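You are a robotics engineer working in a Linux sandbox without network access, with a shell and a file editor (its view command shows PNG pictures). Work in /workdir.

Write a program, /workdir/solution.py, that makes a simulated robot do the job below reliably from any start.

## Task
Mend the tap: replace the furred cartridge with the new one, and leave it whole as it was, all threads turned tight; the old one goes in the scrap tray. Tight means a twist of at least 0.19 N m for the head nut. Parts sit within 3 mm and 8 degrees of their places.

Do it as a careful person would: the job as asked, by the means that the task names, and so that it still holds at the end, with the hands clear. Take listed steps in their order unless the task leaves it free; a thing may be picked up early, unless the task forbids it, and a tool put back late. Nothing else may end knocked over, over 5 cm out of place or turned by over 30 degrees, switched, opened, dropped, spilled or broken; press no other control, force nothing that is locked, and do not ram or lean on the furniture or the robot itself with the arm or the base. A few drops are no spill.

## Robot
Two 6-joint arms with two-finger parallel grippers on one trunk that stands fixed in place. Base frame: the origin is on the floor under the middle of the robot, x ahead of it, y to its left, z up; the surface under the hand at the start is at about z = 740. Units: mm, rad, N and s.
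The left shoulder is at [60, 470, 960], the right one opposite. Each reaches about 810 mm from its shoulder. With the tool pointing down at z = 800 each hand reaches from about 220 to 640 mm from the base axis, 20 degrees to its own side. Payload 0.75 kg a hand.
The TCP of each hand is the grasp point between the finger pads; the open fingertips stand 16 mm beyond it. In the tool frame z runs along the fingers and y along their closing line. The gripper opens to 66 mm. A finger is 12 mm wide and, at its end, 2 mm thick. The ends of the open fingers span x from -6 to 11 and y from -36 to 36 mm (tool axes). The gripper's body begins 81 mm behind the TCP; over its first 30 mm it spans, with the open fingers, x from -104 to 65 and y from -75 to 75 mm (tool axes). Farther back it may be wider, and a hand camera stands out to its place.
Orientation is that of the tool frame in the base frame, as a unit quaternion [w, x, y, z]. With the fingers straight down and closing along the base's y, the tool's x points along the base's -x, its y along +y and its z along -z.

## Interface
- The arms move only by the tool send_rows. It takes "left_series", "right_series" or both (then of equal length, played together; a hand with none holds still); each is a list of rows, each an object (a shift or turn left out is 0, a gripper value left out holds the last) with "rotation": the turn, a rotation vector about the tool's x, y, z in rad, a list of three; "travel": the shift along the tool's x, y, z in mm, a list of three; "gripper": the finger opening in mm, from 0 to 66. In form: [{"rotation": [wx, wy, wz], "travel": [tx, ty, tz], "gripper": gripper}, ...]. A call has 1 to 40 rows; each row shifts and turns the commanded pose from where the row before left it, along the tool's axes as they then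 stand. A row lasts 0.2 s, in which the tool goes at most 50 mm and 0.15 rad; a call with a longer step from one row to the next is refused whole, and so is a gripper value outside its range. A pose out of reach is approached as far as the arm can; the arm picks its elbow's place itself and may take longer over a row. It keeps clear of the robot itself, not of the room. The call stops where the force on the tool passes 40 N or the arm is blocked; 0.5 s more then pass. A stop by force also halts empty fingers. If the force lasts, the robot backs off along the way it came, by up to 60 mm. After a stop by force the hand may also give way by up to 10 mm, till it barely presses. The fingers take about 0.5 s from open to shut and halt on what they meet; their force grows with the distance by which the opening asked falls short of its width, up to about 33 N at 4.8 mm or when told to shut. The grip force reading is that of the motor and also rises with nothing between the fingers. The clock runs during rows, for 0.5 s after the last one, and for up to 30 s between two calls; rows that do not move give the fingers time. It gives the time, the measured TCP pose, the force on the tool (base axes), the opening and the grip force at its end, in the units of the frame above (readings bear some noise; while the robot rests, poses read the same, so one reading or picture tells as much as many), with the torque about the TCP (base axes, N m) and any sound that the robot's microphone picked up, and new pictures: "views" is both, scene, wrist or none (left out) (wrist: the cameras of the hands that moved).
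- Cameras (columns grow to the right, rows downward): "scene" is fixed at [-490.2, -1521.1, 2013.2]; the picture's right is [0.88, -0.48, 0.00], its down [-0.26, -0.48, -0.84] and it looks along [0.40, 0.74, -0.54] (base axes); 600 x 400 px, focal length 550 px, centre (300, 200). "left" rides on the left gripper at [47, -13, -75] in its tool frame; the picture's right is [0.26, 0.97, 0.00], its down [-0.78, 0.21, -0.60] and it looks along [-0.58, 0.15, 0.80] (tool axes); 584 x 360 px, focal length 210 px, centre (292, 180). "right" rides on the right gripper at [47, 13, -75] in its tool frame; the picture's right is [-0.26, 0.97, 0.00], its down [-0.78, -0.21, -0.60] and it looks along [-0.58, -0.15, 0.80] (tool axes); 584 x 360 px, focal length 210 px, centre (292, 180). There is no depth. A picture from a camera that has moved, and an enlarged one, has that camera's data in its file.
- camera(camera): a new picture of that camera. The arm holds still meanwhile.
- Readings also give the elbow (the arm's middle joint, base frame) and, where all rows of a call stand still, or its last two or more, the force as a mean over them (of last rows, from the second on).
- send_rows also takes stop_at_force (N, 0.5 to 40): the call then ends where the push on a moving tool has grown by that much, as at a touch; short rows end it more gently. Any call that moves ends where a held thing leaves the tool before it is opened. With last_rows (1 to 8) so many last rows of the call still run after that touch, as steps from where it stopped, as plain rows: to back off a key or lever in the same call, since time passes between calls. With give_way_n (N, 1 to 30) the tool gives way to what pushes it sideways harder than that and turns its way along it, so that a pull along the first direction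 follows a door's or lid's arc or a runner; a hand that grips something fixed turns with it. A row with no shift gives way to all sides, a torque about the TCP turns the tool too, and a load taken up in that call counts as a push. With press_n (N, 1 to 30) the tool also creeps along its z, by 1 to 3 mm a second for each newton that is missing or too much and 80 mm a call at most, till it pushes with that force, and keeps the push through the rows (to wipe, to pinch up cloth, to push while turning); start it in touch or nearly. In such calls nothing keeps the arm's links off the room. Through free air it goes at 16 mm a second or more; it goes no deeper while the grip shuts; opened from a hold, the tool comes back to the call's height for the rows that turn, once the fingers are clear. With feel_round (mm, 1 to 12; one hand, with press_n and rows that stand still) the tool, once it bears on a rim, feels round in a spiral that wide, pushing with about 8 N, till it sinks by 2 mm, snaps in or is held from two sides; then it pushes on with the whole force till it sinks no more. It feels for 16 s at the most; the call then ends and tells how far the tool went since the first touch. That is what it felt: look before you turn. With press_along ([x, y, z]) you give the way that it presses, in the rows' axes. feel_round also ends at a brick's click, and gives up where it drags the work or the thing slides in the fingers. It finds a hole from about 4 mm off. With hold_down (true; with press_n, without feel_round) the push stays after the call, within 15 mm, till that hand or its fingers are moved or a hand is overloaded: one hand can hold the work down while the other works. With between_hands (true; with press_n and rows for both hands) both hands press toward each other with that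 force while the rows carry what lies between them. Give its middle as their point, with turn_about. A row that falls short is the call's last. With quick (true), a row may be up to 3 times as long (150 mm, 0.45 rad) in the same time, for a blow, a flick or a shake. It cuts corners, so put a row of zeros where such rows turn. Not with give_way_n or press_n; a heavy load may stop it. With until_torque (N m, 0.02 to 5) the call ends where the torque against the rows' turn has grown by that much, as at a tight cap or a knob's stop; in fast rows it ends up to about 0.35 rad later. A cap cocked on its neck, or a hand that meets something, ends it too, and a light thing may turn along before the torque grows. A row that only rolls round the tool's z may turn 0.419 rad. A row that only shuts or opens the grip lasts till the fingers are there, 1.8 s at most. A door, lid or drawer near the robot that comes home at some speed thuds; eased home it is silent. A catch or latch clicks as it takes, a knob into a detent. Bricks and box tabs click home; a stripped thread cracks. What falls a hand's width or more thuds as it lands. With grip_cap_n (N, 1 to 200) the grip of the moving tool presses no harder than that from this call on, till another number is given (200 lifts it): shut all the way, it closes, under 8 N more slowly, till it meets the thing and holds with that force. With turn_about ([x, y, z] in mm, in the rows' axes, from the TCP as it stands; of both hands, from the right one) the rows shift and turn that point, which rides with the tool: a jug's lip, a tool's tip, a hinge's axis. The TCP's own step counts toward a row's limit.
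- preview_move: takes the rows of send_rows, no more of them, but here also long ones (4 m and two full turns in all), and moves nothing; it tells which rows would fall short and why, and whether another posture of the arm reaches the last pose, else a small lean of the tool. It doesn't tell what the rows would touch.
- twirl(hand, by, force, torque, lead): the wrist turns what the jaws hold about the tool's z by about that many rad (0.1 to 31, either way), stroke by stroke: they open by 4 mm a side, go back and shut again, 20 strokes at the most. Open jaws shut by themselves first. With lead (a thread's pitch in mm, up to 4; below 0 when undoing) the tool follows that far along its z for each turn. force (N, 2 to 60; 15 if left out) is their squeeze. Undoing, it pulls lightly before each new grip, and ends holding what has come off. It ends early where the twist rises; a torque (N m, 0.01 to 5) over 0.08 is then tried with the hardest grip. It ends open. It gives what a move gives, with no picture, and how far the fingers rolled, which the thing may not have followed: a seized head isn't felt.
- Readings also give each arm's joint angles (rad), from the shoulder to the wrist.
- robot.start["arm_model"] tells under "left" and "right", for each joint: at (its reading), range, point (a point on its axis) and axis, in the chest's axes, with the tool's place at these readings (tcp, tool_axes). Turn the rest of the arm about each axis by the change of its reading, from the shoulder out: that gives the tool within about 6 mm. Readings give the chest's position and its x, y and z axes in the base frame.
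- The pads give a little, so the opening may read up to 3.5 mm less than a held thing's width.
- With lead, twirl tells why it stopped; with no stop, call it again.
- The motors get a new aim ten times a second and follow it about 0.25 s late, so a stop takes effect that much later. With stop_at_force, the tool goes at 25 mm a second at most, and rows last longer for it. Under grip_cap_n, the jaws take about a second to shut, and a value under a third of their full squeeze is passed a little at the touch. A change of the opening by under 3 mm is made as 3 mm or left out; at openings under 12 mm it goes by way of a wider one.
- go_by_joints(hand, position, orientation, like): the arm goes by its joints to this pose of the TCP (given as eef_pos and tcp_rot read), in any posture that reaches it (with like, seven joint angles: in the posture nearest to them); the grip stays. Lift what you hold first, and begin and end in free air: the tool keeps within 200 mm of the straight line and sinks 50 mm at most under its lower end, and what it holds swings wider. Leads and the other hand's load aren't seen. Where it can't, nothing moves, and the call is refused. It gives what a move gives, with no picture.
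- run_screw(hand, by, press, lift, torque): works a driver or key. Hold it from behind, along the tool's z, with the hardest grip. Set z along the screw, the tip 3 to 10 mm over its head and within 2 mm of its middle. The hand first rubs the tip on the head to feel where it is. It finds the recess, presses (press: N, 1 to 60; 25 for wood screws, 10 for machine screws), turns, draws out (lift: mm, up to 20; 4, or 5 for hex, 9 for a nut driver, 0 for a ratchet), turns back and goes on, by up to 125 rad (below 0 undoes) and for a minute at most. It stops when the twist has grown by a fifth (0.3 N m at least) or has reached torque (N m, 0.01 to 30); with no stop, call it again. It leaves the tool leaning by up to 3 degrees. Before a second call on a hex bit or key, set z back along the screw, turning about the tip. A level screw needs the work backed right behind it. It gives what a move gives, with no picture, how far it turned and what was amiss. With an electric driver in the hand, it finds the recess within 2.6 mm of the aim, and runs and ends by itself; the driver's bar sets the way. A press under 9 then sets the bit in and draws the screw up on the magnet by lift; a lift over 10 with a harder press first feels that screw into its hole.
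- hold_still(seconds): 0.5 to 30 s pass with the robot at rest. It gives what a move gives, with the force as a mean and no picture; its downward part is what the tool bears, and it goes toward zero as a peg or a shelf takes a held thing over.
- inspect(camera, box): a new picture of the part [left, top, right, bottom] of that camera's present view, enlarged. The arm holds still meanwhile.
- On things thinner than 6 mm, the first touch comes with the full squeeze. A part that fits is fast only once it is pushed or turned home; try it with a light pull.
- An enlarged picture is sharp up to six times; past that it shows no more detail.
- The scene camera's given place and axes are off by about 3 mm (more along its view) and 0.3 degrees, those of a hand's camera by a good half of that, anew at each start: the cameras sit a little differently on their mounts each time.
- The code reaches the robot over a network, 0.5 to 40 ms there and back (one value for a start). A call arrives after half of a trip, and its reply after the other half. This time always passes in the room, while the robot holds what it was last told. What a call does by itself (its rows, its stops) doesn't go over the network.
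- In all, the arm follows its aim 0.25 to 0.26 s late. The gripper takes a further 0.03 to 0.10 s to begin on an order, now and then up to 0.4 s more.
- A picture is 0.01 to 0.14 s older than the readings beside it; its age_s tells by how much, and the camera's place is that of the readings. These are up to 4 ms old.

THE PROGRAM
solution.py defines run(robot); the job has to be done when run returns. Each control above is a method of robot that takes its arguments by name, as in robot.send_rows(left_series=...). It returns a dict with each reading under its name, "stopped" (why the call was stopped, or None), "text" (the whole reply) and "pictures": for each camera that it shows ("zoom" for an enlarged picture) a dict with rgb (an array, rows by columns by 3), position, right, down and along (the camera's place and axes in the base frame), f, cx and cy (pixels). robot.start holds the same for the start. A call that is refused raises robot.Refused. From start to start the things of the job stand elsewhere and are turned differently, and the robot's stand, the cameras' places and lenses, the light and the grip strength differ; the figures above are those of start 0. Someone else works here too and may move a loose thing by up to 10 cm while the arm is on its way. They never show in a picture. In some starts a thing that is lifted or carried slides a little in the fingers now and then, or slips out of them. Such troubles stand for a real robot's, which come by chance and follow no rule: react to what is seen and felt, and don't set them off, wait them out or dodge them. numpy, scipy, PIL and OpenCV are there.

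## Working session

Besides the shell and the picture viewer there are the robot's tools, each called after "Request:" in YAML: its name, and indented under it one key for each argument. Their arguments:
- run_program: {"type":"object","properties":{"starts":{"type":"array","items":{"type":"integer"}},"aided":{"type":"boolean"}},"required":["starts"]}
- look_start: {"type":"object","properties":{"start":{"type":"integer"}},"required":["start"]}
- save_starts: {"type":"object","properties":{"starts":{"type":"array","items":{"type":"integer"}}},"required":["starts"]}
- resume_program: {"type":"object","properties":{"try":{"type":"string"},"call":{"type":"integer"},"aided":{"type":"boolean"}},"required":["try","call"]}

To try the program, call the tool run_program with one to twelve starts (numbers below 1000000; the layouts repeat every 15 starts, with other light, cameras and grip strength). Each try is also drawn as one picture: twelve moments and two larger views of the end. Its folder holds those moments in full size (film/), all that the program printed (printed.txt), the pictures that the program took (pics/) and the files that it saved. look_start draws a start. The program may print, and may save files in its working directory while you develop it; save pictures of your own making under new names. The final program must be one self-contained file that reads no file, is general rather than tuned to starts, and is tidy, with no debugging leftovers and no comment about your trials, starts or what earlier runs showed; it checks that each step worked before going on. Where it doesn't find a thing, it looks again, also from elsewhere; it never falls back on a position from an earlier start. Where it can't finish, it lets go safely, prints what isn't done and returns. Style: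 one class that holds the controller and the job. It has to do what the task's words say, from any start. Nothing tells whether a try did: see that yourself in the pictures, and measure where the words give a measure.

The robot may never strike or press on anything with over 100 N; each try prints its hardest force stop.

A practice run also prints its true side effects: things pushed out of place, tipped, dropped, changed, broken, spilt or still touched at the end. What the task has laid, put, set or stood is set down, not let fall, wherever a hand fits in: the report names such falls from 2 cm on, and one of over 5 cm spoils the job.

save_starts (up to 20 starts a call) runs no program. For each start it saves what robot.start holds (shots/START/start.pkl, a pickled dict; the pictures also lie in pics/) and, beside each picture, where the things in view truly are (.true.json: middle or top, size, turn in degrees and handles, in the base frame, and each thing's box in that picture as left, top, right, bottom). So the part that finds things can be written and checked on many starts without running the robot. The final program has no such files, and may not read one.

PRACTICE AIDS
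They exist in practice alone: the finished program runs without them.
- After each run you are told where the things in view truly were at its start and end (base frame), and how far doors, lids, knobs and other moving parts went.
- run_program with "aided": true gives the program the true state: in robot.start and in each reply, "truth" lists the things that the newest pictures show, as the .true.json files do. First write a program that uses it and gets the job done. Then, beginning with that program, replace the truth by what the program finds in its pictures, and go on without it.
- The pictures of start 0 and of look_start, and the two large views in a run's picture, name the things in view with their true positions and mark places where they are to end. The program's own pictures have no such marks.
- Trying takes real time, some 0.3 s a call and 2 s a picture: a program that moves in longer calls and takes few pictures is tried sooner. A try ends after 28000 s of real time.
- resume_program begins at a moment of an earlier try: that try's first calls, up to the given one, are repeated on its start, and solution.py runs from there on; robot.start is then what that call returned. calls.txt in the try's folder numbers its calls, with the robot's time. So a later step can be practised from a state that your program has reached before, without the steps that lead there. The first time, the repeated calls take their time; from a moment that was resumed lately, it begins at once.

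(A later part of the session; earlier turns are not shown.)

```bash
cd /workdir && cat look.py
```

```text
    # ------------------------------------------------------------- looking

    def enlarge(self, arm, points, margin=6):
        """An enlarged picture of that part of the arm's view which holds the points."""
        whole = self.robot.start["pictures"][arm.name]
        size = np.array(whole["rgb"].shape[1::-1])
        pixels = np.clip(project(whole, true_camera(arm, arm.q), points), 0, size)
        low, high = pixels.min(0) - margin, pixels.max(0) + margin
        box = np.clip(((high - low) / size).max(), 1 / 6, 1) * size
        corner = np.clip((low + high - box) / 2, 0, size - box)
        box = [int(round(v)) for v in (*corner, *(corner + box))]
        return self.call("inspect", camera=arm.name, box=box)["pictures"]["zoom"]

    def whole_view(self, camera):
        return self.call("camera", camera=camera)["pictures"][camera]

    def match(self, arm, picture, outlines, pivot, spread, rounds=1):
        """Fits the outlines, less what the fingers hide of them, to a picture of the arm's camera."""
        camera = true_camera(arm, arm.q)
        tool = inverse(camera) @ self.pose(arm)

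        def in_sight(view):
            eye = view[:3, 3]
            return [(kind, points[seen], normals[seen]) for kind, points, normals in outlines(eye)
                    for seen in [~behind_fingers(points, eye, view @ tool, arm.gap)]]

        return fit(picture, camera, in_sight, pivot, spread, self.chance, rounds)

    def landmarks(self, eye):
        screws = [circle((38 * a, 48 * b, 9.3), 4.25, eye) for a in (1, -1) for b in (1, -1)]
        found = [("plate", *block((0, 0), (49.8, 59.8), 8.1, eye, 1.4)),
                 ("screw", *map(np.vstack, zip(*screws))),
                 ("grey", *block((50, -159.9), (21.9, 49.9), 21.8, eye)),
                 ("hole", *circle((50, -185, 21.8), 12.75, eye))]
        if self.is_at(self.new, HOLDER) and not self.rider(self.new):
            found.append(("brass", *circle((*HOLDER, 50), 15.45, eye)))
        if not any(map(self.on_tap, self.parts)):
            found.append(("bore", *circle(UP * 122, 12.7, eye)))
        for part in [part for part in (self.cap, self.nut, self.ring, self.old, self.new) if self.is_at(part, AXIS)][:1]:
            found += [line for line in lathe(part.drums, stand(UP * part.pose[2, 3], UP), eye) if line[0] != "any"]
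        return found

    def camera_jacobian(self, arm, x):
        camera = true_camera(arm, arm.q, x)
        return camera, np.array([between(camera, true_camera(arm, arm.q, x + 1e-5 * e)) for e in np.eye(27)]).T / 1e-5

    def sight(self, arm, first=False):
        """Improves the arm's calibration by the outlines of the tap and the holder; returns whether it saw them."""
        outlines = self.landmarks(true_camera(arm, arm.q)[:3, 3])
        picture = self.enlarge(arm, np.vstack([line[1] for line in outlines]), 30 if first else 6)
        keep = np.ones(27)
        keep[6:12] = np.exp(-np.abs(arm.q - arm.q_seen).sum() / 1.5)
        arm.x, arm.cov, arm.q_seen = arm.x * keep, arm.cov * np.outer(keep, keep), arm.q.copy()
        arm.cov[6:12, 6:12] += np.diag((1 - keep[6:12] ** 2) * arm.slop ** 2)
        noise = np.diag(np.array([.1, .1, .1, 5e-4, 5e-4, 5e-4]) ** 2)
        prior, jacobian = self.camera_jacobian(arm, arm.x)
        found = self.match(arm, picture, self.landmarks, prior[:3, 3], jacobian @ arm.cov @ jacobian.T + noise, 5 if first else 2)
        if found.good < 25 or found.whole < (.36 if arm.hold is None else .25):
            return False
        camera, x = inverse(found.motion) @ prior, arm.x
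        for _ in range(3):
            at, jacobian = self.camera_jacobian(arm, x)
            spread = jacobian @ arm.cov @ jacobian.T + noise
            gain = arm.cov @ jacobian.T @ np.linalg.inv(spread)
            x = arm.x + gain @ (between(at, camera) + jacobian @ (x - arm.x))
        arm.x, arm.cov = x, arm.cov - gain @ (spread - found.spread) @ gain.T
        return True

    def find_tap(self):
        """The place of the tap's blue plate in the base frame, roughly."""
        low, high, total = np.array([150., -400.]), np.array([750., 400.]), 0
        for picture in self.views:
            score = slab_scores(picture, nudged(camera_frame(picture), -UP * TABLE_Z), blue, (50, 60), 0., 8., low, high)
            total = total + cv2.GaussianBlur(cv2.dilate(np.maximum(score, 0), np.ones((5, 5))), (0, 0), 4)
        return peak(total, low)

    def calibrate(self, arm):
        """Looks at the tap from several sides, to learn where the hand truly is."""
        self.reset(arm, self.find_tap())
        self.make_way(arm)
        bearing, far = self.bearing(arm, AXIS), np.linalg.norm(arm.x[15:17])
        back, way, seen = max(50, far - 530), arm.x[15:17] / far, 0
        for more, z, turn, lean in ((0, 240, 0, 0), (0, 260, .5, 0), (0, 250, 1.3, 0), (0, 250, -.6, 0), (60, 230, 0, .35), (0, 240, 0, 0)):
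            self.move(arm, tool_frame(np.r_[way * (back + more), z], bearing + turn * arm.side, lean), rest=1)
            seen += self.sight(arm, not seen)
        if seen < 4:
            self.views = [self.whole_view(camera) for camera in ("scene", "left", "right")]
            raise Trouble("the %s camera has not found the tap" % arm.name)
        arm.lean = self.lean_for(arm, AXIS)
        self.move(arm, tool_frame(np.r_[way * 25, CARRY_Z], self.bearing(arm, AXIS), arm.lean), rest=1)
        self.sight(arm)

    def look_at(self, arm, place, turn=0.):
        """Aims the hand's camera at a place from high up, with the fingers out of the way."""
        heading = self.bearing(arm, place) + turn
        way = place - 70 * np.array([np.cos(heading), np.sin(heading)]) - arm.x[15:17]
        self.make_way(arm)
        self.travel(arm, tool_frame(np.r_[arm.x[15:17] + unit(way) * np.clip(np.linalg.norm(way), 300, 525), 250], heading))
        if arm.hold is None:
            self.grip(arm, 66)

    def locate_tray(self, arm):
        """Looks for the red tray; returns whether it is in view."""
        picture, camera = self.whole_view(arm.name), true_camera(arm, arm.q)
        low, high, turns = np.array([-250., 0.]), np.array([200., 420.]), np.arange(24) * np.pi / 24
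        scores = np.array([slab_scores(picture, camera, red, TRAY_HALF + 1, turn, 26., low, high) for turn in turns])
        if scores.max() < .25:
            return False
        best = scores.max((1, 2)).argmax()
        self.tray = frame(np.r_[peak(scores[best], low), 0], rotm(UP * turns[best]))
        return True

    def find_tray(self):
        for place, turn in (((0, 180), 0), ((-60, 260), .6), ((-60, 120), -.6), ((40, 280), -.6)):
            self.look_at(self.left, np.array(place, float), turn)
            if self.locate_tray(self.left):
                return
        raise Trouble("the tray is not to be seen")

    def examine(self, arm, part, guesses):
        """Fits the part to a close picture from each guess; returns the best fit's rating and pose, and whether it lacks the ring."""
        def outlines(drums, pose, eye):
            return lathe(drums, pose, eye) + [coil(pose, eye)] * (part is self.spring)

        (height, radius), camera = self.size(part), true_camera(arm, arm.q)
        radius += 2 * np.sqrt(guesses[0].spread[:3, :3].max())
        box = [(x, y, z) for x in (-radius, radius) for y in (-radius, radius) for z in (-5, height + 10)]
        picture, fits = self.enlarge(arm, np.vstack([apply(guess.pose, box) for guess in guesses])), []
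        for bare in [False] + [True] * (self.rider(part) is self.ring):
            for guess in guesses:
                lines = partial(outlines, part.drums if bare else self.drums(part), guess.pose)
                found = self.match(arm, picture, lines, guess.pivot, guess.spread)
                faint = {"cap": .15, "nut": .3}.get(part.name, 0) * (abs(guess.pose[2, 2]) < .3)  # lying, they mirror the table
                rating = (found.whole + found.share + faint) * (found.share > .16 and found.surprise < 5) - guess.doubt - .1 * bare
                if part.sought:  # a find counts only if its edges enclose most of the part
                    outline = apply(found.motion, np.vstack([line[1] for line in lines(camera[:3, 3])]))
                    rating *= ramp(found.extent / (area(project(picture, camera, outline)) + 1), .4, .72)
                fits.append(SimpleNamespace(rating=rating, pose=found.motion @ guess.pose, bare=bare))
        return max(fits, key=lambda each: each.rating)

    @staticmethod
    def guess(part, pose, spread, doubt=0.):
        """A guess at a part's pose: how far off it may be sideways, in height, in tilt and in turn, and how unlikely it is."""
        return SimpleNamespace(pose=pose, pivot=apply(pose, UP * part.waist[0]), doubt=doubt,
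                               spread=np.diag(np.array(spread)[[0, 0, 1, 2, 2, 3]]) ** 2)

    def accept(self, part, found):
        """Notes where a part was found, and whether its rider has left it."""
        upright = found.pose[2, 2] > .8
        if self.rider(part) and (found.bare and upright or part is self.nut and not upright):
            self.lose(part.carries)
        self.put(part, found.pose)

    def locate(self, arm, part):
        """Looks whether and where exactly a part is."""
        if self.on_tap(part) or self.is_at(part, HOLDER):
            self.sight(arm)
        flat = min(abs(part.pose[2, 2] - level) for level in (1, -1)) < .01
        spread = (6, 1, .02, .01) if flat else (6, 1, .05, .12) if abs(part.pose[2, 2]) < .15 else (6, 3, .12, .12)
        found = self.examine(arm, part, [self.guess(part, part.pose, spread)])
        if found.rating < SEEN - .12 * bool(arm.hold):
            self.put(part, part.pose, False)
            raise Trouble("the %s is not where it was" % part.name)
        self.accept(part, found)

    def check_hold(self, arm):
        """Looks how the held part sits in the fingers; returns whether it saw that."""
        hold, tool = arm.hold, self.pose(arm)
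        axes = np.kron(np.eye(2), tool[:3, :3])
        for scale in (1., 2.5):
            spread = axes @ np.diag([3 * scale, .8, 3 * scale, .015, .08 * scale, .01]) ** 2 @ axes.T
            guess = SimpleNamespace(pose=tool @ hold.local, pivot=apply(tool, PAD), spread=spread, doubt=0.)
            found = self.examine(arm, hold.part, [guess])
            if found.rating > SEEN - .12:
                hold.local = inverse(tool) @ found.pose
                return True
        return False

    # ----------------------------------------------------------- searching

    def seats(self, part):
        """Feet of the free seats that the part may have fallen into."""
        if part is self.old or part is self.new:
            return [np.r_[place, z] for place, z in ((AXIS, part.home), (HOLDER, 4.))
                    if not self.is_at(self.old, place) and not self.is_at(self.new, place)]
        ledges = [apply(each.pose, UP * each.ledge) for each in self.parts if each.carries is part and each.placed and self.stands(each)]
        return ledges if part is self.ring or part is self.spring else [UP * part.home]

    def odd_points(self, arm, place, anywhere):
        """Points round the place at which something is seen that is neither wood nor known, the most striking first."""
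        picture, camera = self.whole_view(arm.name), true_camera(arm, arm.q)
        eye, low, height = camera[:3, 3], place - 200, 12.
        colours, inside = top_view(picture, camera, low, place + 200, height, 2.5)
        points = np.dstack([*(np.indices(inside.shape).T * 2.5 + low).T, np.full(inside.shape, height)])
        hidden = behind_fingers(points[::3, ::3].reshape(-1, 3), eye, self.pose(arm), arm.gap).reshape(inside[::3, ::3].shape)
        hidden = cv2.dilate(cv2.resize(hidden.astype(np.uint8), inside.shape[::-1]), np.ones((5, 5)))
        for x, y, radius, bottom, top in self.posts():
            rims = np.vstack([circle((x, y, z), radius + 3, eye)[0] for z in (bottom, top + 3)]) - eye
            corners = (eye[:2] + rims[:, :2] * (height - eye[2]) / rims[:, 2:] - low) / 2.5
            cv2.fillConvexPoly(hidden, cv2.convexHull(corners[:, ::-1].astype(np.int32)), 1)
        x, y = (eye[:2] + (points - eye)[..., :2] * eye[2] / (eye[2] - height)).transpose(2, 0, 1)
        wooden = (x > -232) & (x < 88) & (np.abs(y) < 262)
        clear = inside & (hidden == 0) & (np.hypot(np.abs(x) - 38, np.abs(y) - 48) > 11)
        bare = np.median(colours[clear & (wood(colours) > .5)], 0)
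        paler, yellower = redness(bare) - redness(colours), warmth(colours) - redness(colours) - warmth(bare) + redness(bare)
        odd = np.maximum(ramp(paler, .07, .14), ramp(yellower, .15, .3) * (paler > -.05)) * clear
        odd *= (np.abs(x) > 57) | (np.abs(y) > 67) | (light(colours) > .8 * light(bare)) & (blue(colours) < .5)
        score = np.maximum(blob(odd * wooden), .25 * blob(odd) * anywhere)
        tops = np.argwhere((score == cv2.dilate(score, np.ones((21, 21)))) & (score > .1))
        return [points[i, j] for i, j in sorted(tops, key=lambda top: -score[tuple(top)])]

    def tumbles(self, part, eye, point):
        """Guesses at a part that is seen at the point: standing, lying, leaning or upturned."""
        ways = [(0., 1, (8, 1.5, .02, .01), 0.), (1.52 if part.home == self.new.home else np.pi / 2, 12, (8, 1.5, .05, .18), .05),
                (.7, 6, (8, 4, .25, .25), .25)] + [(np.pi, 1, (8, 1.5, .02, .01), .1)] * (part is self.cap or part is self.nut)
        guesses = []
        for tilt, count, spread, doubt in ways:
            for turn in np.arange(count) * 2 * np.pi / count:
                axis = rotm(UP * turn) @ [np.sin(tilt), 0, np.cos(tilt)]
                middle = apply(self.resting(part, self.ground(point[:2]), axis), UP * part.waist[0])
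                place = eye[:2] + (point - eye)[:2] * (eye[2] - middle[2]) / (eye[2] - point[2])
                guesses.append(self.guess(part, self.resting(part, self.ground(place), axis), spread, doubt))
        return guesses

    def search(self, part):
        """Looks for a lost part: round the place where it was last, all over the bare table, and then among the other things."""
        last, aside = np.clip(self.middle(part)[:2], [-150, -250], [40, 220]), self.chance.uniform(-.4, .4)
        places = sorted(np.array([(-50, -150), (-50, 0), (-50, 150), (10, -260), (0, 250), (-150, -70), (-150, 90)], float),
                        key=lambda place: np.linalg.norm(place - last))
        views = [(last, 0, False, SEEN + .4), (last, .9, False, SEEN + .2), (last, -.9, False, SEEN + .08)]
        views += [(place, more, more < 0, SEEN + .08 * (more > 0)) for more in (.4, -.6) for place in places]
        part.sought, fits = True, []
        for place, turn, anywhere, enough in views:
            arm = self.nearer(place)
            self.look_at(arm, place, turn + aside)
            self.sight(arm)
            eye = true_camera(arm, arm.q)[:3, 3]
            sights = [[self.guess(part, stand(foot, UP), (1.5, 4, .02, .01)), self.guess(part, stand(foot + 10 * UP, UP), (4, 8, .15, .01), .25)]
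                      for foot in self.seats(part) if np.linalg.norm(foot[:2] - place) < 110]
            sights += [self.tumbles(part, eye, point) for point in self.odd_points(arm, place, anywhere)[:4]]
            fits += [self.examine(arm, part, guesses) for guesses in sights]
            best = max(fits, key=lambda found: found.rating, default=None)
            if best and best.rating > enough:
                part.sought = False
                return self.accept(part, best)
        raise Trouble("the %s is not to be seen" % part.name)
```

```bash
cd /workdir && cat job.py
```

```text
    # ------------------------------------------------------------ handling

    def visit(self, arm, part):
        """Brings the open hand near a part and looks where exactly that is; returns the pose for a grip."""
        self.make_way(arm)
        for _ in range(3):
            place, choice = self.middle(part), self.easiest(*self.grips(arm, part))
            self.travel(arm, self.before(part, self.grip_pose(part, *choice)), 15.)
            self.grip(arm, self.opening(part))
            self.locate(arm, part)
            if np.linalg.norm(self.middle(part) - place) < 10:
                return self.grip_pose(part, *choice)
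        raise Trouble("the %s does not keep its place" % part.name)

    def feel_ring(self, arm, grip):
        """Feels for the ring's top, so that the fingertips come to the ring and not to what lies under it."""
        top = nudged(grip, UP * 6)
        self.move(arm, nudged(top, UP * 10), 8., 1.)
        self.grip(arm, 18)
        touch = self.lower(arm, top, step=2.)
        self.relax(arm)
        self.move(arm, nudged(top, UP * (touch + 3)))
        self.grip(arm, 42)
        self.move(arm, nudged(grip, UP * touch), 3.)
        self.settle(arm, nudged(grip, UP * touch), .7, 1.)

    def close_on(self, arm, part):
        self.relax(arm)
        self.grip(arm, 0)
        if abs(arm.gap - self.hold_place(part)[1]) > 3:
            self.put(part, part.pose, False)
            raise Trouble("the fingers have not caught the %s" % part.name)
        local = inverse(self.pose(arm)) @ part.pose
        axis, middle = unit(local[:3, 2] * [1, 0, 1]), apply(local, UP * self.hold_place(part)[0]) * [1, 0, 1]
        arm.hold = SimpleNamespace(part=part, local=stand(middle - axis * self.hold_place(part)[0], axis), gap=arm.gap,
                                   tilt=quarter_turns(axis) * np.pi / 2, taken_at=self.pose(arm)[:3, 3])
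        self.put(part, part.pose, False)

    def rise(self, arm, by, step=6.):
        """Lifts the hand by so much, or as far as the carrying height and the arm's reach allow."""
        pose = self.pose(arm)
        for way in np.arange(min(by, CARRY_Z - pose[2, 3]), 4, -10.):
            if self.stretch(arm, nudged(pose, UP * way)) < 600 and route(arm, arm.q, nudged(pose, UP * way), step):
                return self.move(arm, nudged(pose, UP * way), step)

    def part_from(self, arm, under):
        """Lifts the ring a little and looks whether the cartridge under it has stayed; if not, puts both back."""
        rest = self.pose(arm)
        self.rise(arm, 25)
        poses = [nudged(under.pose, UP * way) for way in (0, self.pose(arm)[2, 3] - rest[2, 3])]
        found = self.examine(arm, under, [self.guess(under, pose, (2, 2, .03, .01), doubt) for pose, doubt in zip(poses, (0, .1))])
        if found.rating > SEEN - .2 and found.pose[2, 3] > under.pose[2, 3] + 12:
            self.lower(arm, rest)
            self.let_go(arm, nudged(under.pose, UP * under.ledge))
            raise Trouble("the %s came up with the ring" % under.name)

    def take(self, arm, part):
        grip = self.visit(arm, part)
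        under = next((each for each in (self.old, self.new) if self.rider(each) is part), None)
        threaded = part is self.nut and self.on_tap(part)
        if part is self.ring and self.stands(part):
            self.feel_ring(arm, grip)
        elif self.clearance(grip) < 6:
            self.move(arm, nudged(grip, UP * 10), 8., .8)
            touch = self.lower(arm, nudged(grip, -UP * self.clearance(grip)), step=2.)
            self.relax(arm)
            self.move(arm, nudged(grip, UP * touch), 3., .8)
        else:
            self.move(arm, grip, 8., .8)
        self.close_on(arm, part)
        self.cap_fast &= part is not self.cap
        if threaded and not self.comes_free(arm, .05):
            self.nut_free = False
            raise Trouble("the nut is still on its thread")
        if under:
            self.part_from(arm, under)
        if is_slanted(grip):
            self.move(arm, self.before(part, grip), 6.)
        else:
            self.rise(arm, 80)

    def owner(self, part):
        return self.left if part is self.old else self.right

    def fetch(self, part):
        """Takes the part upright into the hand that is to place it; one that lies badly is first stood on a free spot."""
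        owner = self.owner(part)
        for _ in range(TRIES):
            effort = self.rank(*self.grips(owner, part))[0]
            helper = self.right if owner is self.left else self.left
            arm = helper if effort > 25 and self.rank(*self.grips(helper, part), effort - 20)[1] else owner
            self.take(arm, part)
            if arm is owner and (part is self.old or owner.lean - .2 < upright_lean(arm.hold.local[:3, 2]) < .7):
                return arm
            self.set_aside(arm)
        raise Trouble("the %s cannot be taken upright" % part.name)

    def let_go(self, arm, pose=None):
        """Opens the fingers on a part that rests on something, and draws them clear of it."""
        self.relax(arm)
        hold, arm.hold = arm.hold, None
        self.put(hold.part, self.pose(arm) @ hold.local if pose is None else pose)
        self.grip(arm, min(arm.gap + 20, 64))
        self.rise(arm, self.top(hold.part) + 34 - self.pose(arm)[2, 3], 8.)

    def bring(self, arm, spots, hover, taker=None):
        """Carries the held part to so high over the best of the spots; returns that point and the heading."""
        point, heading = self.easiest(*self.placings(arm, spots, hover, taker))
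        self.travel(arm, self.holding(arm, point + UP * hover, heading), 15.)
        return point, heading

    def set_down(self, arm, spots, taker=None, blind=False):
        """Sets the held part down on the best of the spots; blind, it feels for the ground from higher up."""
        part, (point, heading) = arm.hold.part, self.bring(arm, spots, 35., taker)
        blind = blind or not self.check_hold(arm)
        if not blind:
            self.move(arm, self.holding(arm, point + UP * 12, heading), 8., 2.)
        self.lower(arm, self.holding(arm, point - UP * 15 * blind, heading))
        self.let_go(arm, self.at_rest(part, self.pose(arm) @ arm.hold.local))
        part.times_laid = 0 if self.stands(part) else part.times_laid + 1
        self.visit(arm, part)

    def set_aside(self, arm, blind=False):
        """Sets the held part down on a free spot where the hand that is to place it can take it well."""
        owner = self.owner(arm.hold.part)
        self.set_down(arm, self.free_spots([arm, owner]), owner, blind)

    def seat(self, arm, point, mouth, base=None):
        """Lowers the held part from over the height of the mouth till it rests at the point, on the part base."""
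        hover = mouth + 10 - point[2]
        heading = self.bring(arm, [(0., point)], hover)[1]
        self.locate(arm, base) if base else self.sight(arm)
        for ahead, aside in ((0, 0), (0, 0), (2.5, 0), (-2.5, 0), (0, 2), (0, -2), (5, 0), (-5, 0)):
            if not self.check_hold(arm):
                raise Trouble("the %s is not seen in the fingers" % arm.hold.part.name)
            aim = point + rotm(UP * heading) @ [ahead, aside, 0]
            self.move(arm, self.holding(arm, aim + UP * hover, heading), 8., .7)
            short = self.lower(arm, self.holding(arm, aim, heading), step=3.5)
            if short < (6 if arm.hold.part is self.spring else 3.5):
                return
            self.relax(arm)
            self.move(arm, nudged(self.pose(arm), UP * (hover - short)), 6.)
        raise Trouble("the %s does not go into its place" % arm.hold.part.name)

    # ----------------------------------------------------------- the thread

    @staticmethod
    def wound(arm):
        """How far the wrist is turned anticlockwise."""
        return arm.side * arm.q[5]

    def reach_nut(self):
        arm = self.nearer(AXIS)
        self.make_way(arm)
        bearing = self.bearing(arm, AXIS)
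        self.travel(arm, tool_frame(UP * 205, bearing, arm.lean), 15.)
        self.grip(arm, 62)
        self.locate(arm, self.nut)
        self.move(arm, tool_frame(UP * (self.nut.pose[2, 3] + 24), bearing), 8.)
        return arm

    def leave_nut(self, arm):
        self.shift(arm, roll=-self.wound(arm))
        self.move(arm, tool_frame(UP * 205, self.bearing(arm, AXIS), arm.lean), 8.)

    def start_stroke(self, arm, wound):
        """Takes the nut with the tool upright and the wrist wound that far."""
        self.shift(arm, roll=wound - self.wound(arm))
        self.settle(arm, tool_frame(UP * (self.nut.pose[2, 3] + 24), self.bearing(arm, AXIS) + wound), 1.)
        self.relax(arm)
        self.grip(arm, 0)
        if abs(arm.gap - self.nut.grip[1]) > 2.5:
            raise Trouble("the fingers have not caught the nut")

    def end_stroke(self, arm, turned):
        self.put(self.nut, stand(UP * np.clip(self.nut.pose[2, 3] + turned * LEAD, NUT_TIGHT_Z, NUT_FREE_Z), UP))
        self.relax(arm)
        self.grip(arm, 60)

    def comes_free(self, arm, turn=0.):
        """Tries with a growing pull, and with small undoing turns if asked, whether the gripped nut can be lifted."""
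        height = self.pose(arm)[2, 3]
        for _ in range(14):
            pull, twist = arm.lift > -14, turn and arm.twist > -.25
            if self.pose(arm)[2, 3] > height + 6 or not (pull or twist):
                break
            self.shift(arm, 4. * pull, turn * twist)
        return self.pose(arm)[2, 3] > height + 6

    def unscrew(self):
        arm = self.reach_nut()
        self.nut_tight = False
        for stroke in range(9):
            self.start_stroke(arm, -2.)
            if stroke == 0 and self.nut.pose[2, 3] < NUT_FREE_Z - 3:
                self.shift(arm, roll=.7)
            way = 2 - self.wound(arm)
            stopped = self.shift(arm, way * LEAD, roll=way, until_torque=.25)
            self.relax(arm)
            rest = self.pose(arm)
            self.nut_free = bool(stopped or stroke >= 4) and self.comes_free(arm)
            if self.nut_free:
                self.lower(arm, rest, step=2.)
            self.end_stroke(arm, 20. if self.nut_free else self.wound(arm) + 2)
            if self.nut_free:
                return self.leave_nut(arm)
        raise Trouble("the nut does not come off")

    def tighten(self):
        arm, twist = self.reach_nut(), 0
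        self.nut_free = False
        for _ in range(10):
            self.start_stroke(arm, 2.)
            self.shift(arm, -4.)
            if self.shift(arm, -4 * LEAD, roll=-4., until_torque=.25):
                for _ in range(20):
                    self.shift(arm, roll=-.03)
                    twist = max(twist, arm.twist)
                    if twist > .5:
                        break
            self.end_stroke(arm, self.wound(arm) - 2)
            if twist > .4:
                break
        self.leave_nut(arm)
        self.locate(arm, self.nut)
        self.nut_tight = twist > .4 and self.nut.pose[2, 3] < NUT_TIGHT_Z + 4
        if not self.nut_tight:
            self.unscrew()
            self.take_off(self.nut)
            raise Trouble("the nut has not run down its thread")

    # ------------------------------------------------------------- the job

    def take_off(self, part):
        """Takes a part off the tap and stands it aside; the ring goes straight onto the new cartridge."""
        arm = self.fetch(part)
        if part is self.ring and self.is_at(self.new, HOLDER):
            point = apply(self.new.pose, UP * self.new.ledge)
            self.seat(arm, point, self.top(self.new), self.new)
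            self.let_go(arm, stand(point, UP))
            self.visit(arm, part)
        else:
            self.set_aside(arm)

    def scrap(self):
        arm = self.fetch(self.old)
        for _ in range(3):
            point = self.ground(self.tray[:2, 3])
            self.bring(arm, [(0., point)], 90.)
            if not self.locate_tray(arm):
                self.find_tray()
            if np.linalg.norm(self.tray[:2, 3] - point[:2]) < 20:
                self.set_down(arm, [(0., self.ground(self.tray[:2, 3]))])
                return self.find_tray()
        raise Trouble("the tray is not where it was")

    def put_on(self, part):
        arm, point = self.fetch(part), UP * part.home
        self.heard, self.spring_felt = "", self.spring_felt and part is self.cap
        self.seat(arm, point, 120. if part is self.new else self.top(self.new))
        if part is self.cap:
            for _ in range(8):
                if "snap" not in self.heard and arm.lift < 28:
                    self.shift(arm, -3., rest=1)
            self.cap_fast = "snap" in self.heard
        self.let_go(arm, stand(point, UP))
        if part is not self.spring:
            self.visit(arm, part)
        if not self.is_fitted(part):
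            raise Trouble("the %s does not sit in its place" % part.name)

    def feel_spring(self):
        """Pinches the stem above the nut, to feel whether the spring stands round it."""
        arm = self.right
        self.make_way(arm)
        grip = self.grip_pose(self.spring, *self.easiest(*self.grips(arm, self.spring)))
        self.travel(arm, self.before(self.new, grip), 15.)
        self.grip(arm, 44)
        self.locate(arm, self.nut)
        self.move(arm, nudged(grip, UP), 8., 1.)
        self.relax(arm)
        self.grip(arm, 0)
        self.spring_felt = abs(arm.gap - self.spring.grip[1]) < 3
        self.grip(arm, 44)
        self.rise(arm, 45)
        if not self.spring_felt:
            self.lose(self.spring)
            raise Trouble("the spring is not on the stem")

    def recover(self):
        """After a trouble, puts down what is held and draws the open hands back."""
        for arm in self.arms:
            self.relax(arm)
            if arm.hold is None:
                self.grip(arm, min(arm.gap + 20, 66))
                self.rise(arm, 100)
            elif np.linalg.norm(self.pose(arm)[:3, 3] - arm.hold.taken_at) < 7:
                self.let_go(arm)
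            else:
                self.rise(arm, 100)
                self.set_aside(arm, blind=True)
        self.upset = False

    def withdraw(self, arm):
        """Takes the hand away from the work; what it still holds is lowered where it is."""
        if arm.hold:
            self.lower(arm, nudged(self.pose(arm), -UP * (self.pose(arm) @ arm.hold.local)[2, 3]))
            self.let_go(arm)
        self.park(arm)

    def steps_left(self):
        """What is still to be done, in its order: a name and an action for each step."""
        missing = [part.name for part in dropwhile(self.is_fitted, [self.new, self.ring, self.nut, self.spring, self.cap])]
        steps = [(self.upset, "free the hands", self.recover),
                 (self.left.lean is None, "find the tap with the left hand", partial(self.calibrate, self.left)),
                 (self.tray is None, "find the tray", self.find_tray),
                 (self.right.lean is None, "find the tap with the right hand", partial(self.calibrate, self.right))]
        find = {part.name: ("find the " + part.name, partial(self.search, part)) for part in self.parts}
        steps += [(not part.placed and not part.sought, *find[part.name]) for part in self.parts]
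        for part in (self.cap, self.nut, self.spring, self.ring):
            in_the_way = part.name in missing and self.on_tap(part) and part is not self.rider(self.nut)
            steps += [(in_the_way and part is self.nut and not self.nut_free, "unscrew the nut", self.unscrew),
                      (in_the_way, "take the %s off" % part.name, partial(self.take_off, part))]
        steps += [(not self.old.placed, *find[self.old.name]),
                  (not (self.old.placed and self.over_tray(self.middle(self.old))), "put the old cartridge in the tray", self.scrap)]
        for part in (self.new, self.ring, self.nut, self.spring, self.cap):
            steps += [(not part.placed, *find[part.name]),
                      (part.name in missing, "fit the " + part.name, partial(self.put_on, part)),
                      (part is self.nut and ("nut" in missing or not self.nut_tight), "tighten the nut", self.tighten),
                      (part is self.spring and ("spring" in missing or not self.spring_felt), "check the spring", self.feel_spring)]
        return [(name, action) for due, name, action in steps if due]

    def attempt(self, action):
        try:
            action()
            self.setbacks = max(self.setbacks - .5, 0)
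        except Trouble as trouble:
            print("Trouble: %s." % trouble)
            self.upset, self.setbacks = True, self.setbacks + 1

    def run(self):
        """Does the first of the steps that are left, till there is none or one has been tried too often."""
        tries = Counter()
        while self.steps_left():
            name, action = self.steps_left()[0]
            tries[name] += 1
            if tries[name] > TRIES * (4 if action == self.recover else 1):
                break
            self.attempt(action)
        for arm in self.arms:
            self.attempt(partial(self.withdraw, arm))
        left = dict(self.steps_left())
        print("Not done: %s." % "; ".join(left) if left else "The tap is mended.")


def run(robot):
    TapMender(robot).run()
```

```bash
cd /workdir && cat dbg.py sol_dbg.py sol_stage.py mkstage.py ed.py off.py b6.py tr.py mont.py; ls runs | tail -20
```

```text
import zlib,pickle,os,sys,json,traceback,numpy as np,cv2
import tap
from tap import *
np.set_printoptions(precision=1,suppress=True,linewidth=200)
TRUE={'cap':'push cap','nut':'head nut','ring':'thrust ring','old cartridge':'furred cartridge','new cartridge':'new cartridge','spring':'return spring'}
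def draw(pic,cam,lines,reach=1.):
    im=pic['rgb'][:,:,::-1].copy()
    def dots(P,col):
        for a in project(pic,cam,P):
            if np.abs(a).max()<2000: cv2.circle(im,tuple(np.round(a*16).astype(int)),14,col,-1,cv2.LINE_AA,4)
    for k,P,N in lines:
        if len(P): dots(P,(0,0,255)); dots(find_edges(pic,cam,k,P,N,reach)[0],(0,255,0))
    return im
class Debug:
    ncall=0; fits=None; ticks=None; tag='pic'; origin=None; logf=None
    def log(s,*a):
        with open('log.txt','a') as f: print(f'#{s.ncall}',*a,file=f)
    def note(s,*a): print(f'#{s.ncall}',*a); s.log('!!',*a)
    def call(s,control,**kw):
        r=super().call(control,**kw); s.ncall+=1
        if not hasattr(s,'trace'): s.trace=[]
        s.trace.append(dict(n=s.ncall,control=control,kw=kw,r={k:v for k,v in r.items() if k!='pictures'},ql=s.left.q.copy(),qr=s.right.q.copy(),cl=s.left.command.copy(),cr=s.right.command.copy(),xl=s.left.x.copy(),xr=s.right.x.copy(),sl=s.left.sag.copy(),sr=s.right.sag.copy()))
        s.snap()
        if r.get('stopped'): s.log('STOP',r['stopped'][:90])
        for l in r['text'].split('\n'):
            if l.startswith('heard'): s.log(l)
        if control in('inspect','camera'):
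            p=list(r['pictures'].values())[0]; s.lastpic=p
            if kw['camera']!='scene':
                arm=getattr(s,kw['camera']); os.makedirs('shots',exist_ok=True); h=arm.hold
                pickle.dump(dict(pic={k:v for k,v in p.items() if k not in('smooth','rgb')},png=cv2.imencode('.png',p['rgb'])[1],cam=true_camera(arm,arm.q),tool=s.pose(arm),gap=arm.gap,arm=arm.name,truth=r.get('truth'),origin=s.origin,tray=s.tray,
                    hold=h and (h.part.name,h.local),parts={q.name:(q.pose.copy(),q.placed,s.rider(q) and s.rider(q).name) for q in s.parts}),open(f'shots/{s.ncall:04d}_{s.tag}.pkl','wb'))
                if control=='camera': s.img(p['rgb'][:,:,::-1].copy(),s.tag)
        return r
    def img(s,im,tag):
        os.makedirs('dbg',exist_ok=True); cv2.imwrite(f'dbg/{s.ncall:04d}_{tag}.jpg',im,[1,90])
    def match(s,arm,picture,outlines,pivot,spread,*a,**k):
        r=super().match(arm,picture,outlines,pivot,spread,*a,**k); s.found=r
        view=inverse(r.motion)@true_camera(arm,arm.q); im=lambda: draw(picture,view,outlines(view[:3,3]))
        if s.fits is None: s.img(im(),s.tag)
        else: s.fits.append((r,im))
        return r
    def sight(s,arm,*a):
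        tool=s.pose(arm); s.tag='sight'; ok=super().sight(arm,*a); d=between(tool,s.pose(arm)); s.tag='pic'
        (s.log if ok else s.note)(f'sight {arm.name[0]} at {tool[:3,3].round()} ok={ok} good={s.found.good} whole={s.found.whole:.2f} shift={d[:3]} rot={np.degrees(d[3:])}'); return ok
    def examine(s,arm,part,guesses):
        s.tag=('held_' if arm.hold else 'at_' if part.placed else 'find_')+part.name[:3]; s.fits=[]; r=super().examine(arm,part,guesses)
        f,im=min(zip(s.fits,guesses*2),key=lambda e:np.abs(e[0][0].motion@e[1].pose-r.pose).sum())[0]; s.fits=None; s.img(im(),s.tag); R=s.pose(arm)[:3,:3] if arm.hold else np.eye(3)
        bad=r.rating<SEEN; big=(bad or np.linalg.norm(f.step[:3])>9 or np.linalg.norm(f.step[3:])>.25) and (part.placed or arm.hold) and len(guesses)==1
        t=s.truth(part.name); tr='' if not t or s.origin is None else f" true {np.array(t['centre'])-s.origin} tilt {t['tilt']}"
        (s.note if big else s.log)(s.tag,f'r={r.rating:.2f}{"B"*r.bare} step={R.T@f.step[:3]} {np.degrees(R.T@f.step[3:]).round()} at {apply(r.pose,UP*part.waist[0]).round()} ax {np.round(r.pose[:3,2]*10)}')
        s.log('     ',f'w={f.whole:.2f} sh={f.share:.2f} su={f.surprise:.1f} guess {guesses[0].pivot} gap={arm.gap}',tr); s.tag='pic'; return r
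    def search(s,part):
        super().search(part); t=s.truth(part.name)
        s.note('FOUND',part.name[:3],apply(part.pose,UP*max(d[1] for d in part.drums)/2).round(),np.round(part.pose[:3,2]*10),t and s.origin is not None and (np.array(t['centre'])-s.origin,t['tilt']))
    def locate_tray(s,arm):
        old=s.tray; s.tag='tray'; r=super().locate_tray(arm); s.tag='pic'
        t=s.truth('scrap tray'); e=(s.tray[:2,3]-(np.array(t['centre'])-s.origin)[:2]) if t and r else np.zeros(2)
        (s.note if np.linalg.norm(e)>14 else s.log)('tray',r,s.tray is not None and s.tray[:2,3],'err',e,t and r and (np.degrees(np.arctan2(s.tray[1,0],s.tray[0,0]))-t['yaw']+90)%180-90); return r
    def show(s,arm,tag=''):
        s.log(f"t={s.now['time']:.0f} {tag} {arm.name[0]} p={s.pose(arm)[:3,3]} Fz={arm.lift} Tz={arm.twist} gap={arm.gap} q={arm.q.round(2).tolist()}")
    def follow(s,arm,*a,**k):
        super().follow(arm,*a,**k)
        if s.ticks is not None:
            e=between(s.tgoal,s.pose(arm)); s.ticks.append(f'{e[2]:.0f}({e[0]:.0f},{e[1]:.0f}|{arm.lift:.0f})')
    def lower(s,arm,goal,*a,**k):
        s.ticks=[]; s.tgoal=goal; r=None
        try: r=super().lower(arm,goal,*a,**k); return r
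        finally: s.log('lower',' '.join(s.ticks[-6:]),'->',r and np.round(r,1)); s.ticks=None
    def close_on(s,arm,part,*a):
        try: super().close_on(arm,part,*a)
        finally: s.show(arm,'close '+part.name)
    def let_go(s,arm,*a,**k):
        s.show(arm,'let go '+arm.hold.part.name); super().let_go(arm,*a,**k)
    def end_stroke(s,arm,*a):
        s.show(arm,'stroke'); super().end_stroke(arm,*a)
    def attempt(s,action):
        name=getattr(action,'func',action).__name__+' '+' '.join(a.name for a in getattr(action,'args',[]))
        s.log(f"==== {name} t={s.now['time']:.0f}")
        def go():
            try: action()
            except Trouble as e:
                s.log(brief(e)); print(f'#{s.ncall}',str(e)[4:60],'|','>'.join(brief(e).split(' in ')[-1].split('>')[:5])); raise
        import contextlib,io
        out=io.StringIO()
        with contextlib.redirect_stdout(out): super().attempt(go)
        print(''.join(l for l in out.getvalue().splitlines(1) if not l.startswith('Trouble')),end='')
    def snap(s):
        s.trace[-1]['state']=zlib.compress(pickle.dumps({k:v for k,v in s.__dict__.items() if k not in('robot','trace','lastpic','now','ticks','views','fits')}),1)
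    def dump(s): pickle.dump(dict(trace=getattr(s,'trace',[]),left=s.left,right=s.right,start=s.robot.start),open('trace.pkl','wb'))
    @classmethod
    def resume(c,robot,run,n):
        d=pickle.load(open(f'/workdir/runs/{run}/trace.pkl','rb')); s=c.__new__(c); t=[t for t in d['trace'] if t['n']==n][0]
        now={}
        for u in d['trace']:
            if u['n']<=n: now.update(u['r'])
        now.update(robot.start); s.now=now; s.robot=robot; s.__dict__.update(pickle.loads(zlib.decompress(t['state']))); robot.start=d['start']
        return s
    def truth(s,name):
        for t in s.now.get('truth') or []:
            if t['name']==TRUE.get(name,name): return t
def brief(e):
    tb=[f.name for f in traceback.extract_tb(e.__traceback__) if f.filename.endswith('tap.py')]
    return f'{type(e).__name__}: {e} in {">".join(tb)}'
import sys,os; sys.path.insert(0,'/workdir')
from dbg import *
class J(Debug,TapMender): pass
def run(robot):
    s=J(robot)
    t=s.truth('cap'); s.origin=t and np.array(t['centre'])*[1,1,0]+[0,0,740]
    try: s.run(); print('calls',s.ncall)
    except Exception as e:
        s.note(brief(e)); s.log(traceback.format_exc())
    finally: s.dump()
import sys,os; sys.path.insert(0,'/workdir')
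from dbg import *
CFG=json.load(open('/workdir/stage.json'))
class J(Debug,TapMender):
    fuse=None; plan=(); trick=None
    def flipping(s,part): return s.plan.get('flip')==part.name and abs(part.pose[2,2])<.5
    def flip(s,part): part.pose=stand(apply(part.pose,UP*2*part.waist[0]),-part.pose[:3,2])
    def grips(s,arm,part):
        f=s.flipping(part) and arm.hold is None
        if f: s.flip(part)
        try: return super().grips(arm,part)
        finally:
            if f: s.flip(part)
    def check_hold(s,arm): return not getattr(arm.hold,'fake',0) and super().check_hold(arm)
    def let_go(s,arm,pose=None):
        h=arm.hold; super().let_go(arm,pose)
        if getattr(h,'fake',0):
            if s.stands(h.part): s.plan.pop('flip'); s.put(h.part,h.part.pose,False); raise Trouble('staged flip')
            s.flip(h.part)
    def close_on(s,arm,part):
        f=s.flipping(part)
        if f: s.flip(part)
        s.close_on2(arm,part); arm.hold.fake=f
    def close_on2(s,arm,part):
        super().close_on(arm,part); s.fuse=None
        s.count=getattr(s,'count',Counter()); s.count[part.name[:3]]+=1; key=part.name[:3]+str(s.count[part.name[:3]])
        v=s.plan.get(key)
        if v is not None and not isinstance(v,list): s.fuse=v
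    def take(s,arm,part):
        super().take(arm,part); v=s.plan.get(part.name[:3]+str(s.count[part.name[:3]]))
        if isinstance(v,list):   # [x,y,z,lean change]: tip the part over there and drop it from z
            x,y,z,dl=v; h,l=attitude(s.pose(arm)); s.make_way(arm); P=np.array([x,y,0.]); s.travel(arm,s.hub(arm,P)); b=s.bearing(arm,P)
            s.travel(arm,tool_frame(P+UP*(z+30),b,l+dl)); s.move(arm,tool_frame(P+UP*z,b,l+dl)); s.drop(arm)
    def drop(s,arm):
        h=arm.hold; arm.hold=None; s.note('STAGED drop',h.part.name[:3],'from',(s.pose(arm)@h.local)[:3,3].round())
        s.grip(arm,min(arm.gap+8,66)); s.send(arm,[],rest=2); s.put(h.part,s.pose(arm)@h.local,False); raise Trouble('    staged')
    def follow(s,arm,path,*a,**k):
        if arm.hold and s.fuse is not None:
            P=np.array([s.pose(arm)[:3,3]]+[true_tool(arm,q)[0][:3,3] for q in path]); d=np.cumsum(np.linalg.norm(np.diff(P,axis=0),axis=1))
            if d[-1]>s.fuse:
                n=int(np.argmax(d>s.fuse))+1; s.fuse=None; super().follow(arm,path[:n],*a,**k); s.drop(arm)
            s.fuse-=d[-1]
        super().follow(arm,path,*a,**k)
    def put_on(s,part):
        key='mv'+part.name[:3]
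        if key in s.plan:
            d=s.plan.pop(key); s.put(part,nudged(part.pose,np.r_[d,0])); s.note('STAGED belief',key,d)
        super().put_on(part)
    def feel_ring(s,arm,grip):
        super().feel_ring(arm,grip)
        if s.plan.pop('deep',0): s.move(arm,nudged(s.pose(arm),-6*UP),3.); s.note('STAGED deep')
def stage(s,robot):
    t=s.truth('cap'); key=min(CFG,key=lambda k:np.abs(np.array(CFG[k]['eef'])-robot.start['right_eef_pos']-0).sum()+np.abs(np.array(CFG[k]['tap'])-t['centre'][:2]).sum())
    s.plan=CFG[key]['plan']; s.origin=np.array(t['centre'])*[1,1,0]+[0,0,740]
def run(robot):
    s=J(robot); stage(s,robot)
    try: s.run(); print('calls',s.ncall)
    except Exception as e:
        s.note(brief(e)); s.log(traceback.format_exc())
    finally: s.dump()
import sys,json,pickle,numpy as np
TAP={0:(396,-90),8:(396,-90),1:(446,-40),6:(446,-40),13:(446,-40),2:(396,10),3:(396,10),4:(396,-40),5:(396,-40),11:(396,-40),7:(446,-90),10:(446,-90),12:(446,-90),14:(446,-90),9:(396,60)}
plans=eval(sys.argv[1])
json.dump({k:dict(eef=list(map(float,pickle.load(open(f'/workdir/shots/{k%15}/start.pkl','rb'))['right_eef_pos'])),tap=TAP[k%15],plan=p) for k,p in plans.items()},open('/workdir/stage.json','w'))
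def sub(f,*pairs):
    s=open(f).read()
    for a,b in pairs:
        assert s.count(a)==1,(f,a,s.count(a))
        s=s.replace(a,b)
    open(f,'w').write(s)
def cut(f,a,b,new):
    s=open(f).read(); i=s.index(a); j=s.index(b,i) if b else len(s); open(f,'w').write(s[:i]+new+s[j:])
# offline stand-in: a TapMender whose arm sees a saved shot
import glob,pickle,sys,time,re,numpy as np,cv2,tap
from tap import *
from dbg import draw,TRUE
cv2.setNumThreads(1)
np.set_printoptions(precision=1,suppress=True,linewidth=200)
START=pickle.load(open('/workdir/shots/0/start.pkl','rb'))
def load(f):
    d=pickle.load(open(f,'rb')); d['pic']['rgb']=cv2.imdecode(d['png'],1); d['f']=f; return d
tap.true_camera=lambda arm,q,x=None: arm.cam
class Off(TapMender):
    def __init__(s,d):
        super().__init__(SimpleNamespace(start=START)); s.d=d; s.arm=a=getattr(s,d['arm']); a.cam=d['cam']; a.gap=d['gap']
        for q in s.parts: q.pose,q.placed=d["parts"][q.name][:2]
        s.tray=d['tray'] if np.ndim(d['tray'])==2 else None; s.part={q.name[:3]:q for q in s.parts}
        if d['origin'] is not None:
            for b in s.arms: b.x[15:17]=b.points[1,:2]-d['origin'][:2]
    def pose(s,arm): return s.d['tool']
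    def enlarge(s,*a,**k): return s.d['pic']
    def whole_view(s,*a): return s.d['pic']
    def true(s,part):
        for t in s.d['truth'] or []:
            if t['name']==TRUE[part.name]: return np.array(t['centre'])-s.d['origin'],t['tilt'],t['yaw']
    def overlay(s,part,pose): return draw(s.d['pic'],s.d['cam'],lathe(s.drums(part),pose,s.d['cam'][:3,3]))
def montage(ims,cols,out='/tmp/a.png',scale=1.):
    h=max(i.shape[0] for i in ims); w=max(i.shape[1] for i in ims); rows=-(-len(ims)//cols); M=np.zeros((rows*h,cols*w,3),np.uint8)
    for k,i in enumerate(ims): M[k//cols*h:k//cols*h+i.shape[0],k%cols*w:k%cols*w+i.shape[1]]=i
    cv2.imwrite(out,cv2.resize(M,None,fx=scale,fy=scale,interpolation=cv2.INTER_AREA))
def label(im,t):
    im=np.ascontiguousarray(im); cv2.rectangle(im,(0,0),(8*len(t),16),(0,0,0),-1); cv2.putText(im,t,(2,12),0,.42,(0,255,255),1); return im
from off import *
from multiprocessing import Pool
class O(Off):
    def match(s,*a,**k):
        r=super().match(*a,**k); s.all.append(r); return r
def prep(f,name,seed=1):
    d=load(f); s=O(d); s.all=[]; p=s.part[name]; pic=d['pic']; cam=d['cam']; eye=cam[:3,3]
    for k,q in enumerate(s.parts): q.pose=stand(np.array([500.+50*k,0,0]),UP); q.placed=False
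    T={q.name[:3]:s.true(q) for q in s.parts if s.true(q)}
    h,w=pic['rgb'].shape[:2]; ray=cam[:3,:3]@[(w/2-pic['cx'])/pic['f'],(h/2-pic['cy'])/pic['f'],1]; pt=eye+ray*(12-eye[2])/ray[2]
    off=np.linalg.norm(np.cross(T[name][0]-eye,unit(ray))) if name in T else 99
    if off<40: c=T[name][0]; pt=eye+(c-eye)*(12-eye[2])/(c-eye)[2]+np.r_[np.random.default_rng(seed).normal(0,6,2),0]
    if name in('old','new') and 'rin' in T and name in T and np.linalg.norm(T['rin'][0]-T[name][0])<50 or name=='nut': p.carries.pose=nudged(p.pose,UP*p.ledge)
    p.sought=True
    return s,p,eye,pt,T,off<40
def job(a):
    f,name=a; s,p,eye,pt,T,there=prep(f,name); G=s.tumbles(p,eye,pt); r=s.examine(s.arm,p,G)
    im=label(s.overlay(p,r.pose),f"{f[5:8]}_{f[14]} {f.split('/')[-1][:4]} r={r.rating:.2f} az={r.pose[2,2]:.2f}")
    rows=[(g.pose[2,2],g.doubt,x.score,x.whole,x.share,x.surprise,x.good,x.motion@g.pose) for g,x in zip(G*2,s.all)]
    return f,name,im,rows,T.get(name),there,r
if __name__=='__main__':
    fs=sorted(glob.glob('runs/027_start*/shots/*cand_*')+glob.glob('runs/029_start*/shots/*find_*')+glob.glob('runs/03*_start*/shots/*find_*'))
    out=Pool(2).map(job,[(f,f[-7:-4]) for f in fs if f[-7:-4] in sys.argv[1]],1); pickle.dump(out,open('/tmp/b6.pkl','wb'))
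    for f,name,im,rows,T,there,r in out:
        best={}
        for az,doubt,score,whole,share,su,good,pose in rows:
            k='U' if az>.99 else 'D' if az<-.99 else 'L' if abs(az)<.1 else 'A'; best[k]=max(best.get(k,0),(whole+share)*(share>.16 and su<5))
        if there or r.rating>.5: print(f[5:8],f[14],f.split('/')[-1][:4],name,T[1] if there else 'FALSE',f'r={r.rating:.2f} az={r.pose[2,2]:.1f}',' '.join(f'{k}{v:.2f}' for k,v in best.items()),there and (apply(r.pose,UP*{'cap':18.7,'nut':21.6,'spr':11,'rin':4.7}.get(name,45.5))-T[0]).round())
import sys,pickle,numpy as np
sys.path.insert(0,'/workdir'); from tap import *
np.set_printoptions(precision=2,suppress=True,linewidth=200)
d=pickle.load(open(f'runs/{sys.argv[1]}/trace.pkl','rb')); a,b=map(int,sys.argv[2:4])
for t in d['trace']:
    if a<=t['n']<=b and t['control']=='send_rows':
        side='left' if 'left_series' in t['kw'] else 'right'; arm=d[side]; q=t['q'+side[0]]; T=true_tool(arm,q,t['x'+side[0]])[0]; c=t['c'+side[0]]
        txt=[l for l in t['r']['text'].split('\n') if 'reach' in l or 'stopped' in l.lower() or 'heard' in l]
        print(t['n'],side[0],len(t['kw'][side+'_series']),T[:3,3].round().astype(int),np.array(attitude(T)),'q',q,'dc %.2f'%np.abs(c-q).max(),'Fz',t['r'][side+'_wrist_force'][2],'g',t['r'][side+'_finger_gap'],' '.join(txt)[:int(sys.argv[4]) if len(sys.argv)>4 else 150])
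import sys
from PIL import Image, ImageDraw
def mont(out, files, cols=3, scale=1.0):
    ims=[Image.open(f).convert('RGB') for f in files]
    w=int(max(i.width for i in ims)*scale); h=int(max(i.height for i in ims)*scale)
    rows=(len(ims)+cols-1)//cols
    W=Image.new('RGB',(w*cols,h*rows))
    for k,(i,f) in enumerate(zip(ims,files)):
        if scale!=1: i=i.resize((int(i.width*scale),int(i.height*scale)),Image.LANCZOS)
        d=ImageDraw.Draw(i); d.rectangle([0,0,150,12],fill=(0,0,0)); d.text((2,0),f.split('/')[-1][:24],fill=(255,255,0))
        W.paste(i,(w*(k%cols),h*(k//cols)))
    W.save(out)
if __name__=='__main__':
    mont(sys.argv[1], sys.argv[4:], int(sys.argv[2]), float(sys.argv[3]))
027_start7
028_start0
028_start7
029_start1
029_start2
029_start4
029_start9
030_start0
031_start0
031_start1
031_start2
031_start4
032_start1
032_start3
032_start7
032_start9
033_start10
033_start5
033_start6
033_start8
```

```bash
cd /workdir && python3 mont.py /tmp/a.png 2 1.0 shots/0/pics/*right*.png shots/0/pics/*left*.png shots/7/pics/*right*.png shots/9/pics/*left*.png 2>&1 | tail -1; ls shots/0 shots/0/pics pics | head -20
```

```text
pics:

shots/0:
pics
start.pkl

shots/0/pics:
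000_left.json
000_left.png
000_left.true.json
000_right.json
000_right.png
000_right.true.json
000_scene.json
000_scene.png
000_scene.true.json
```

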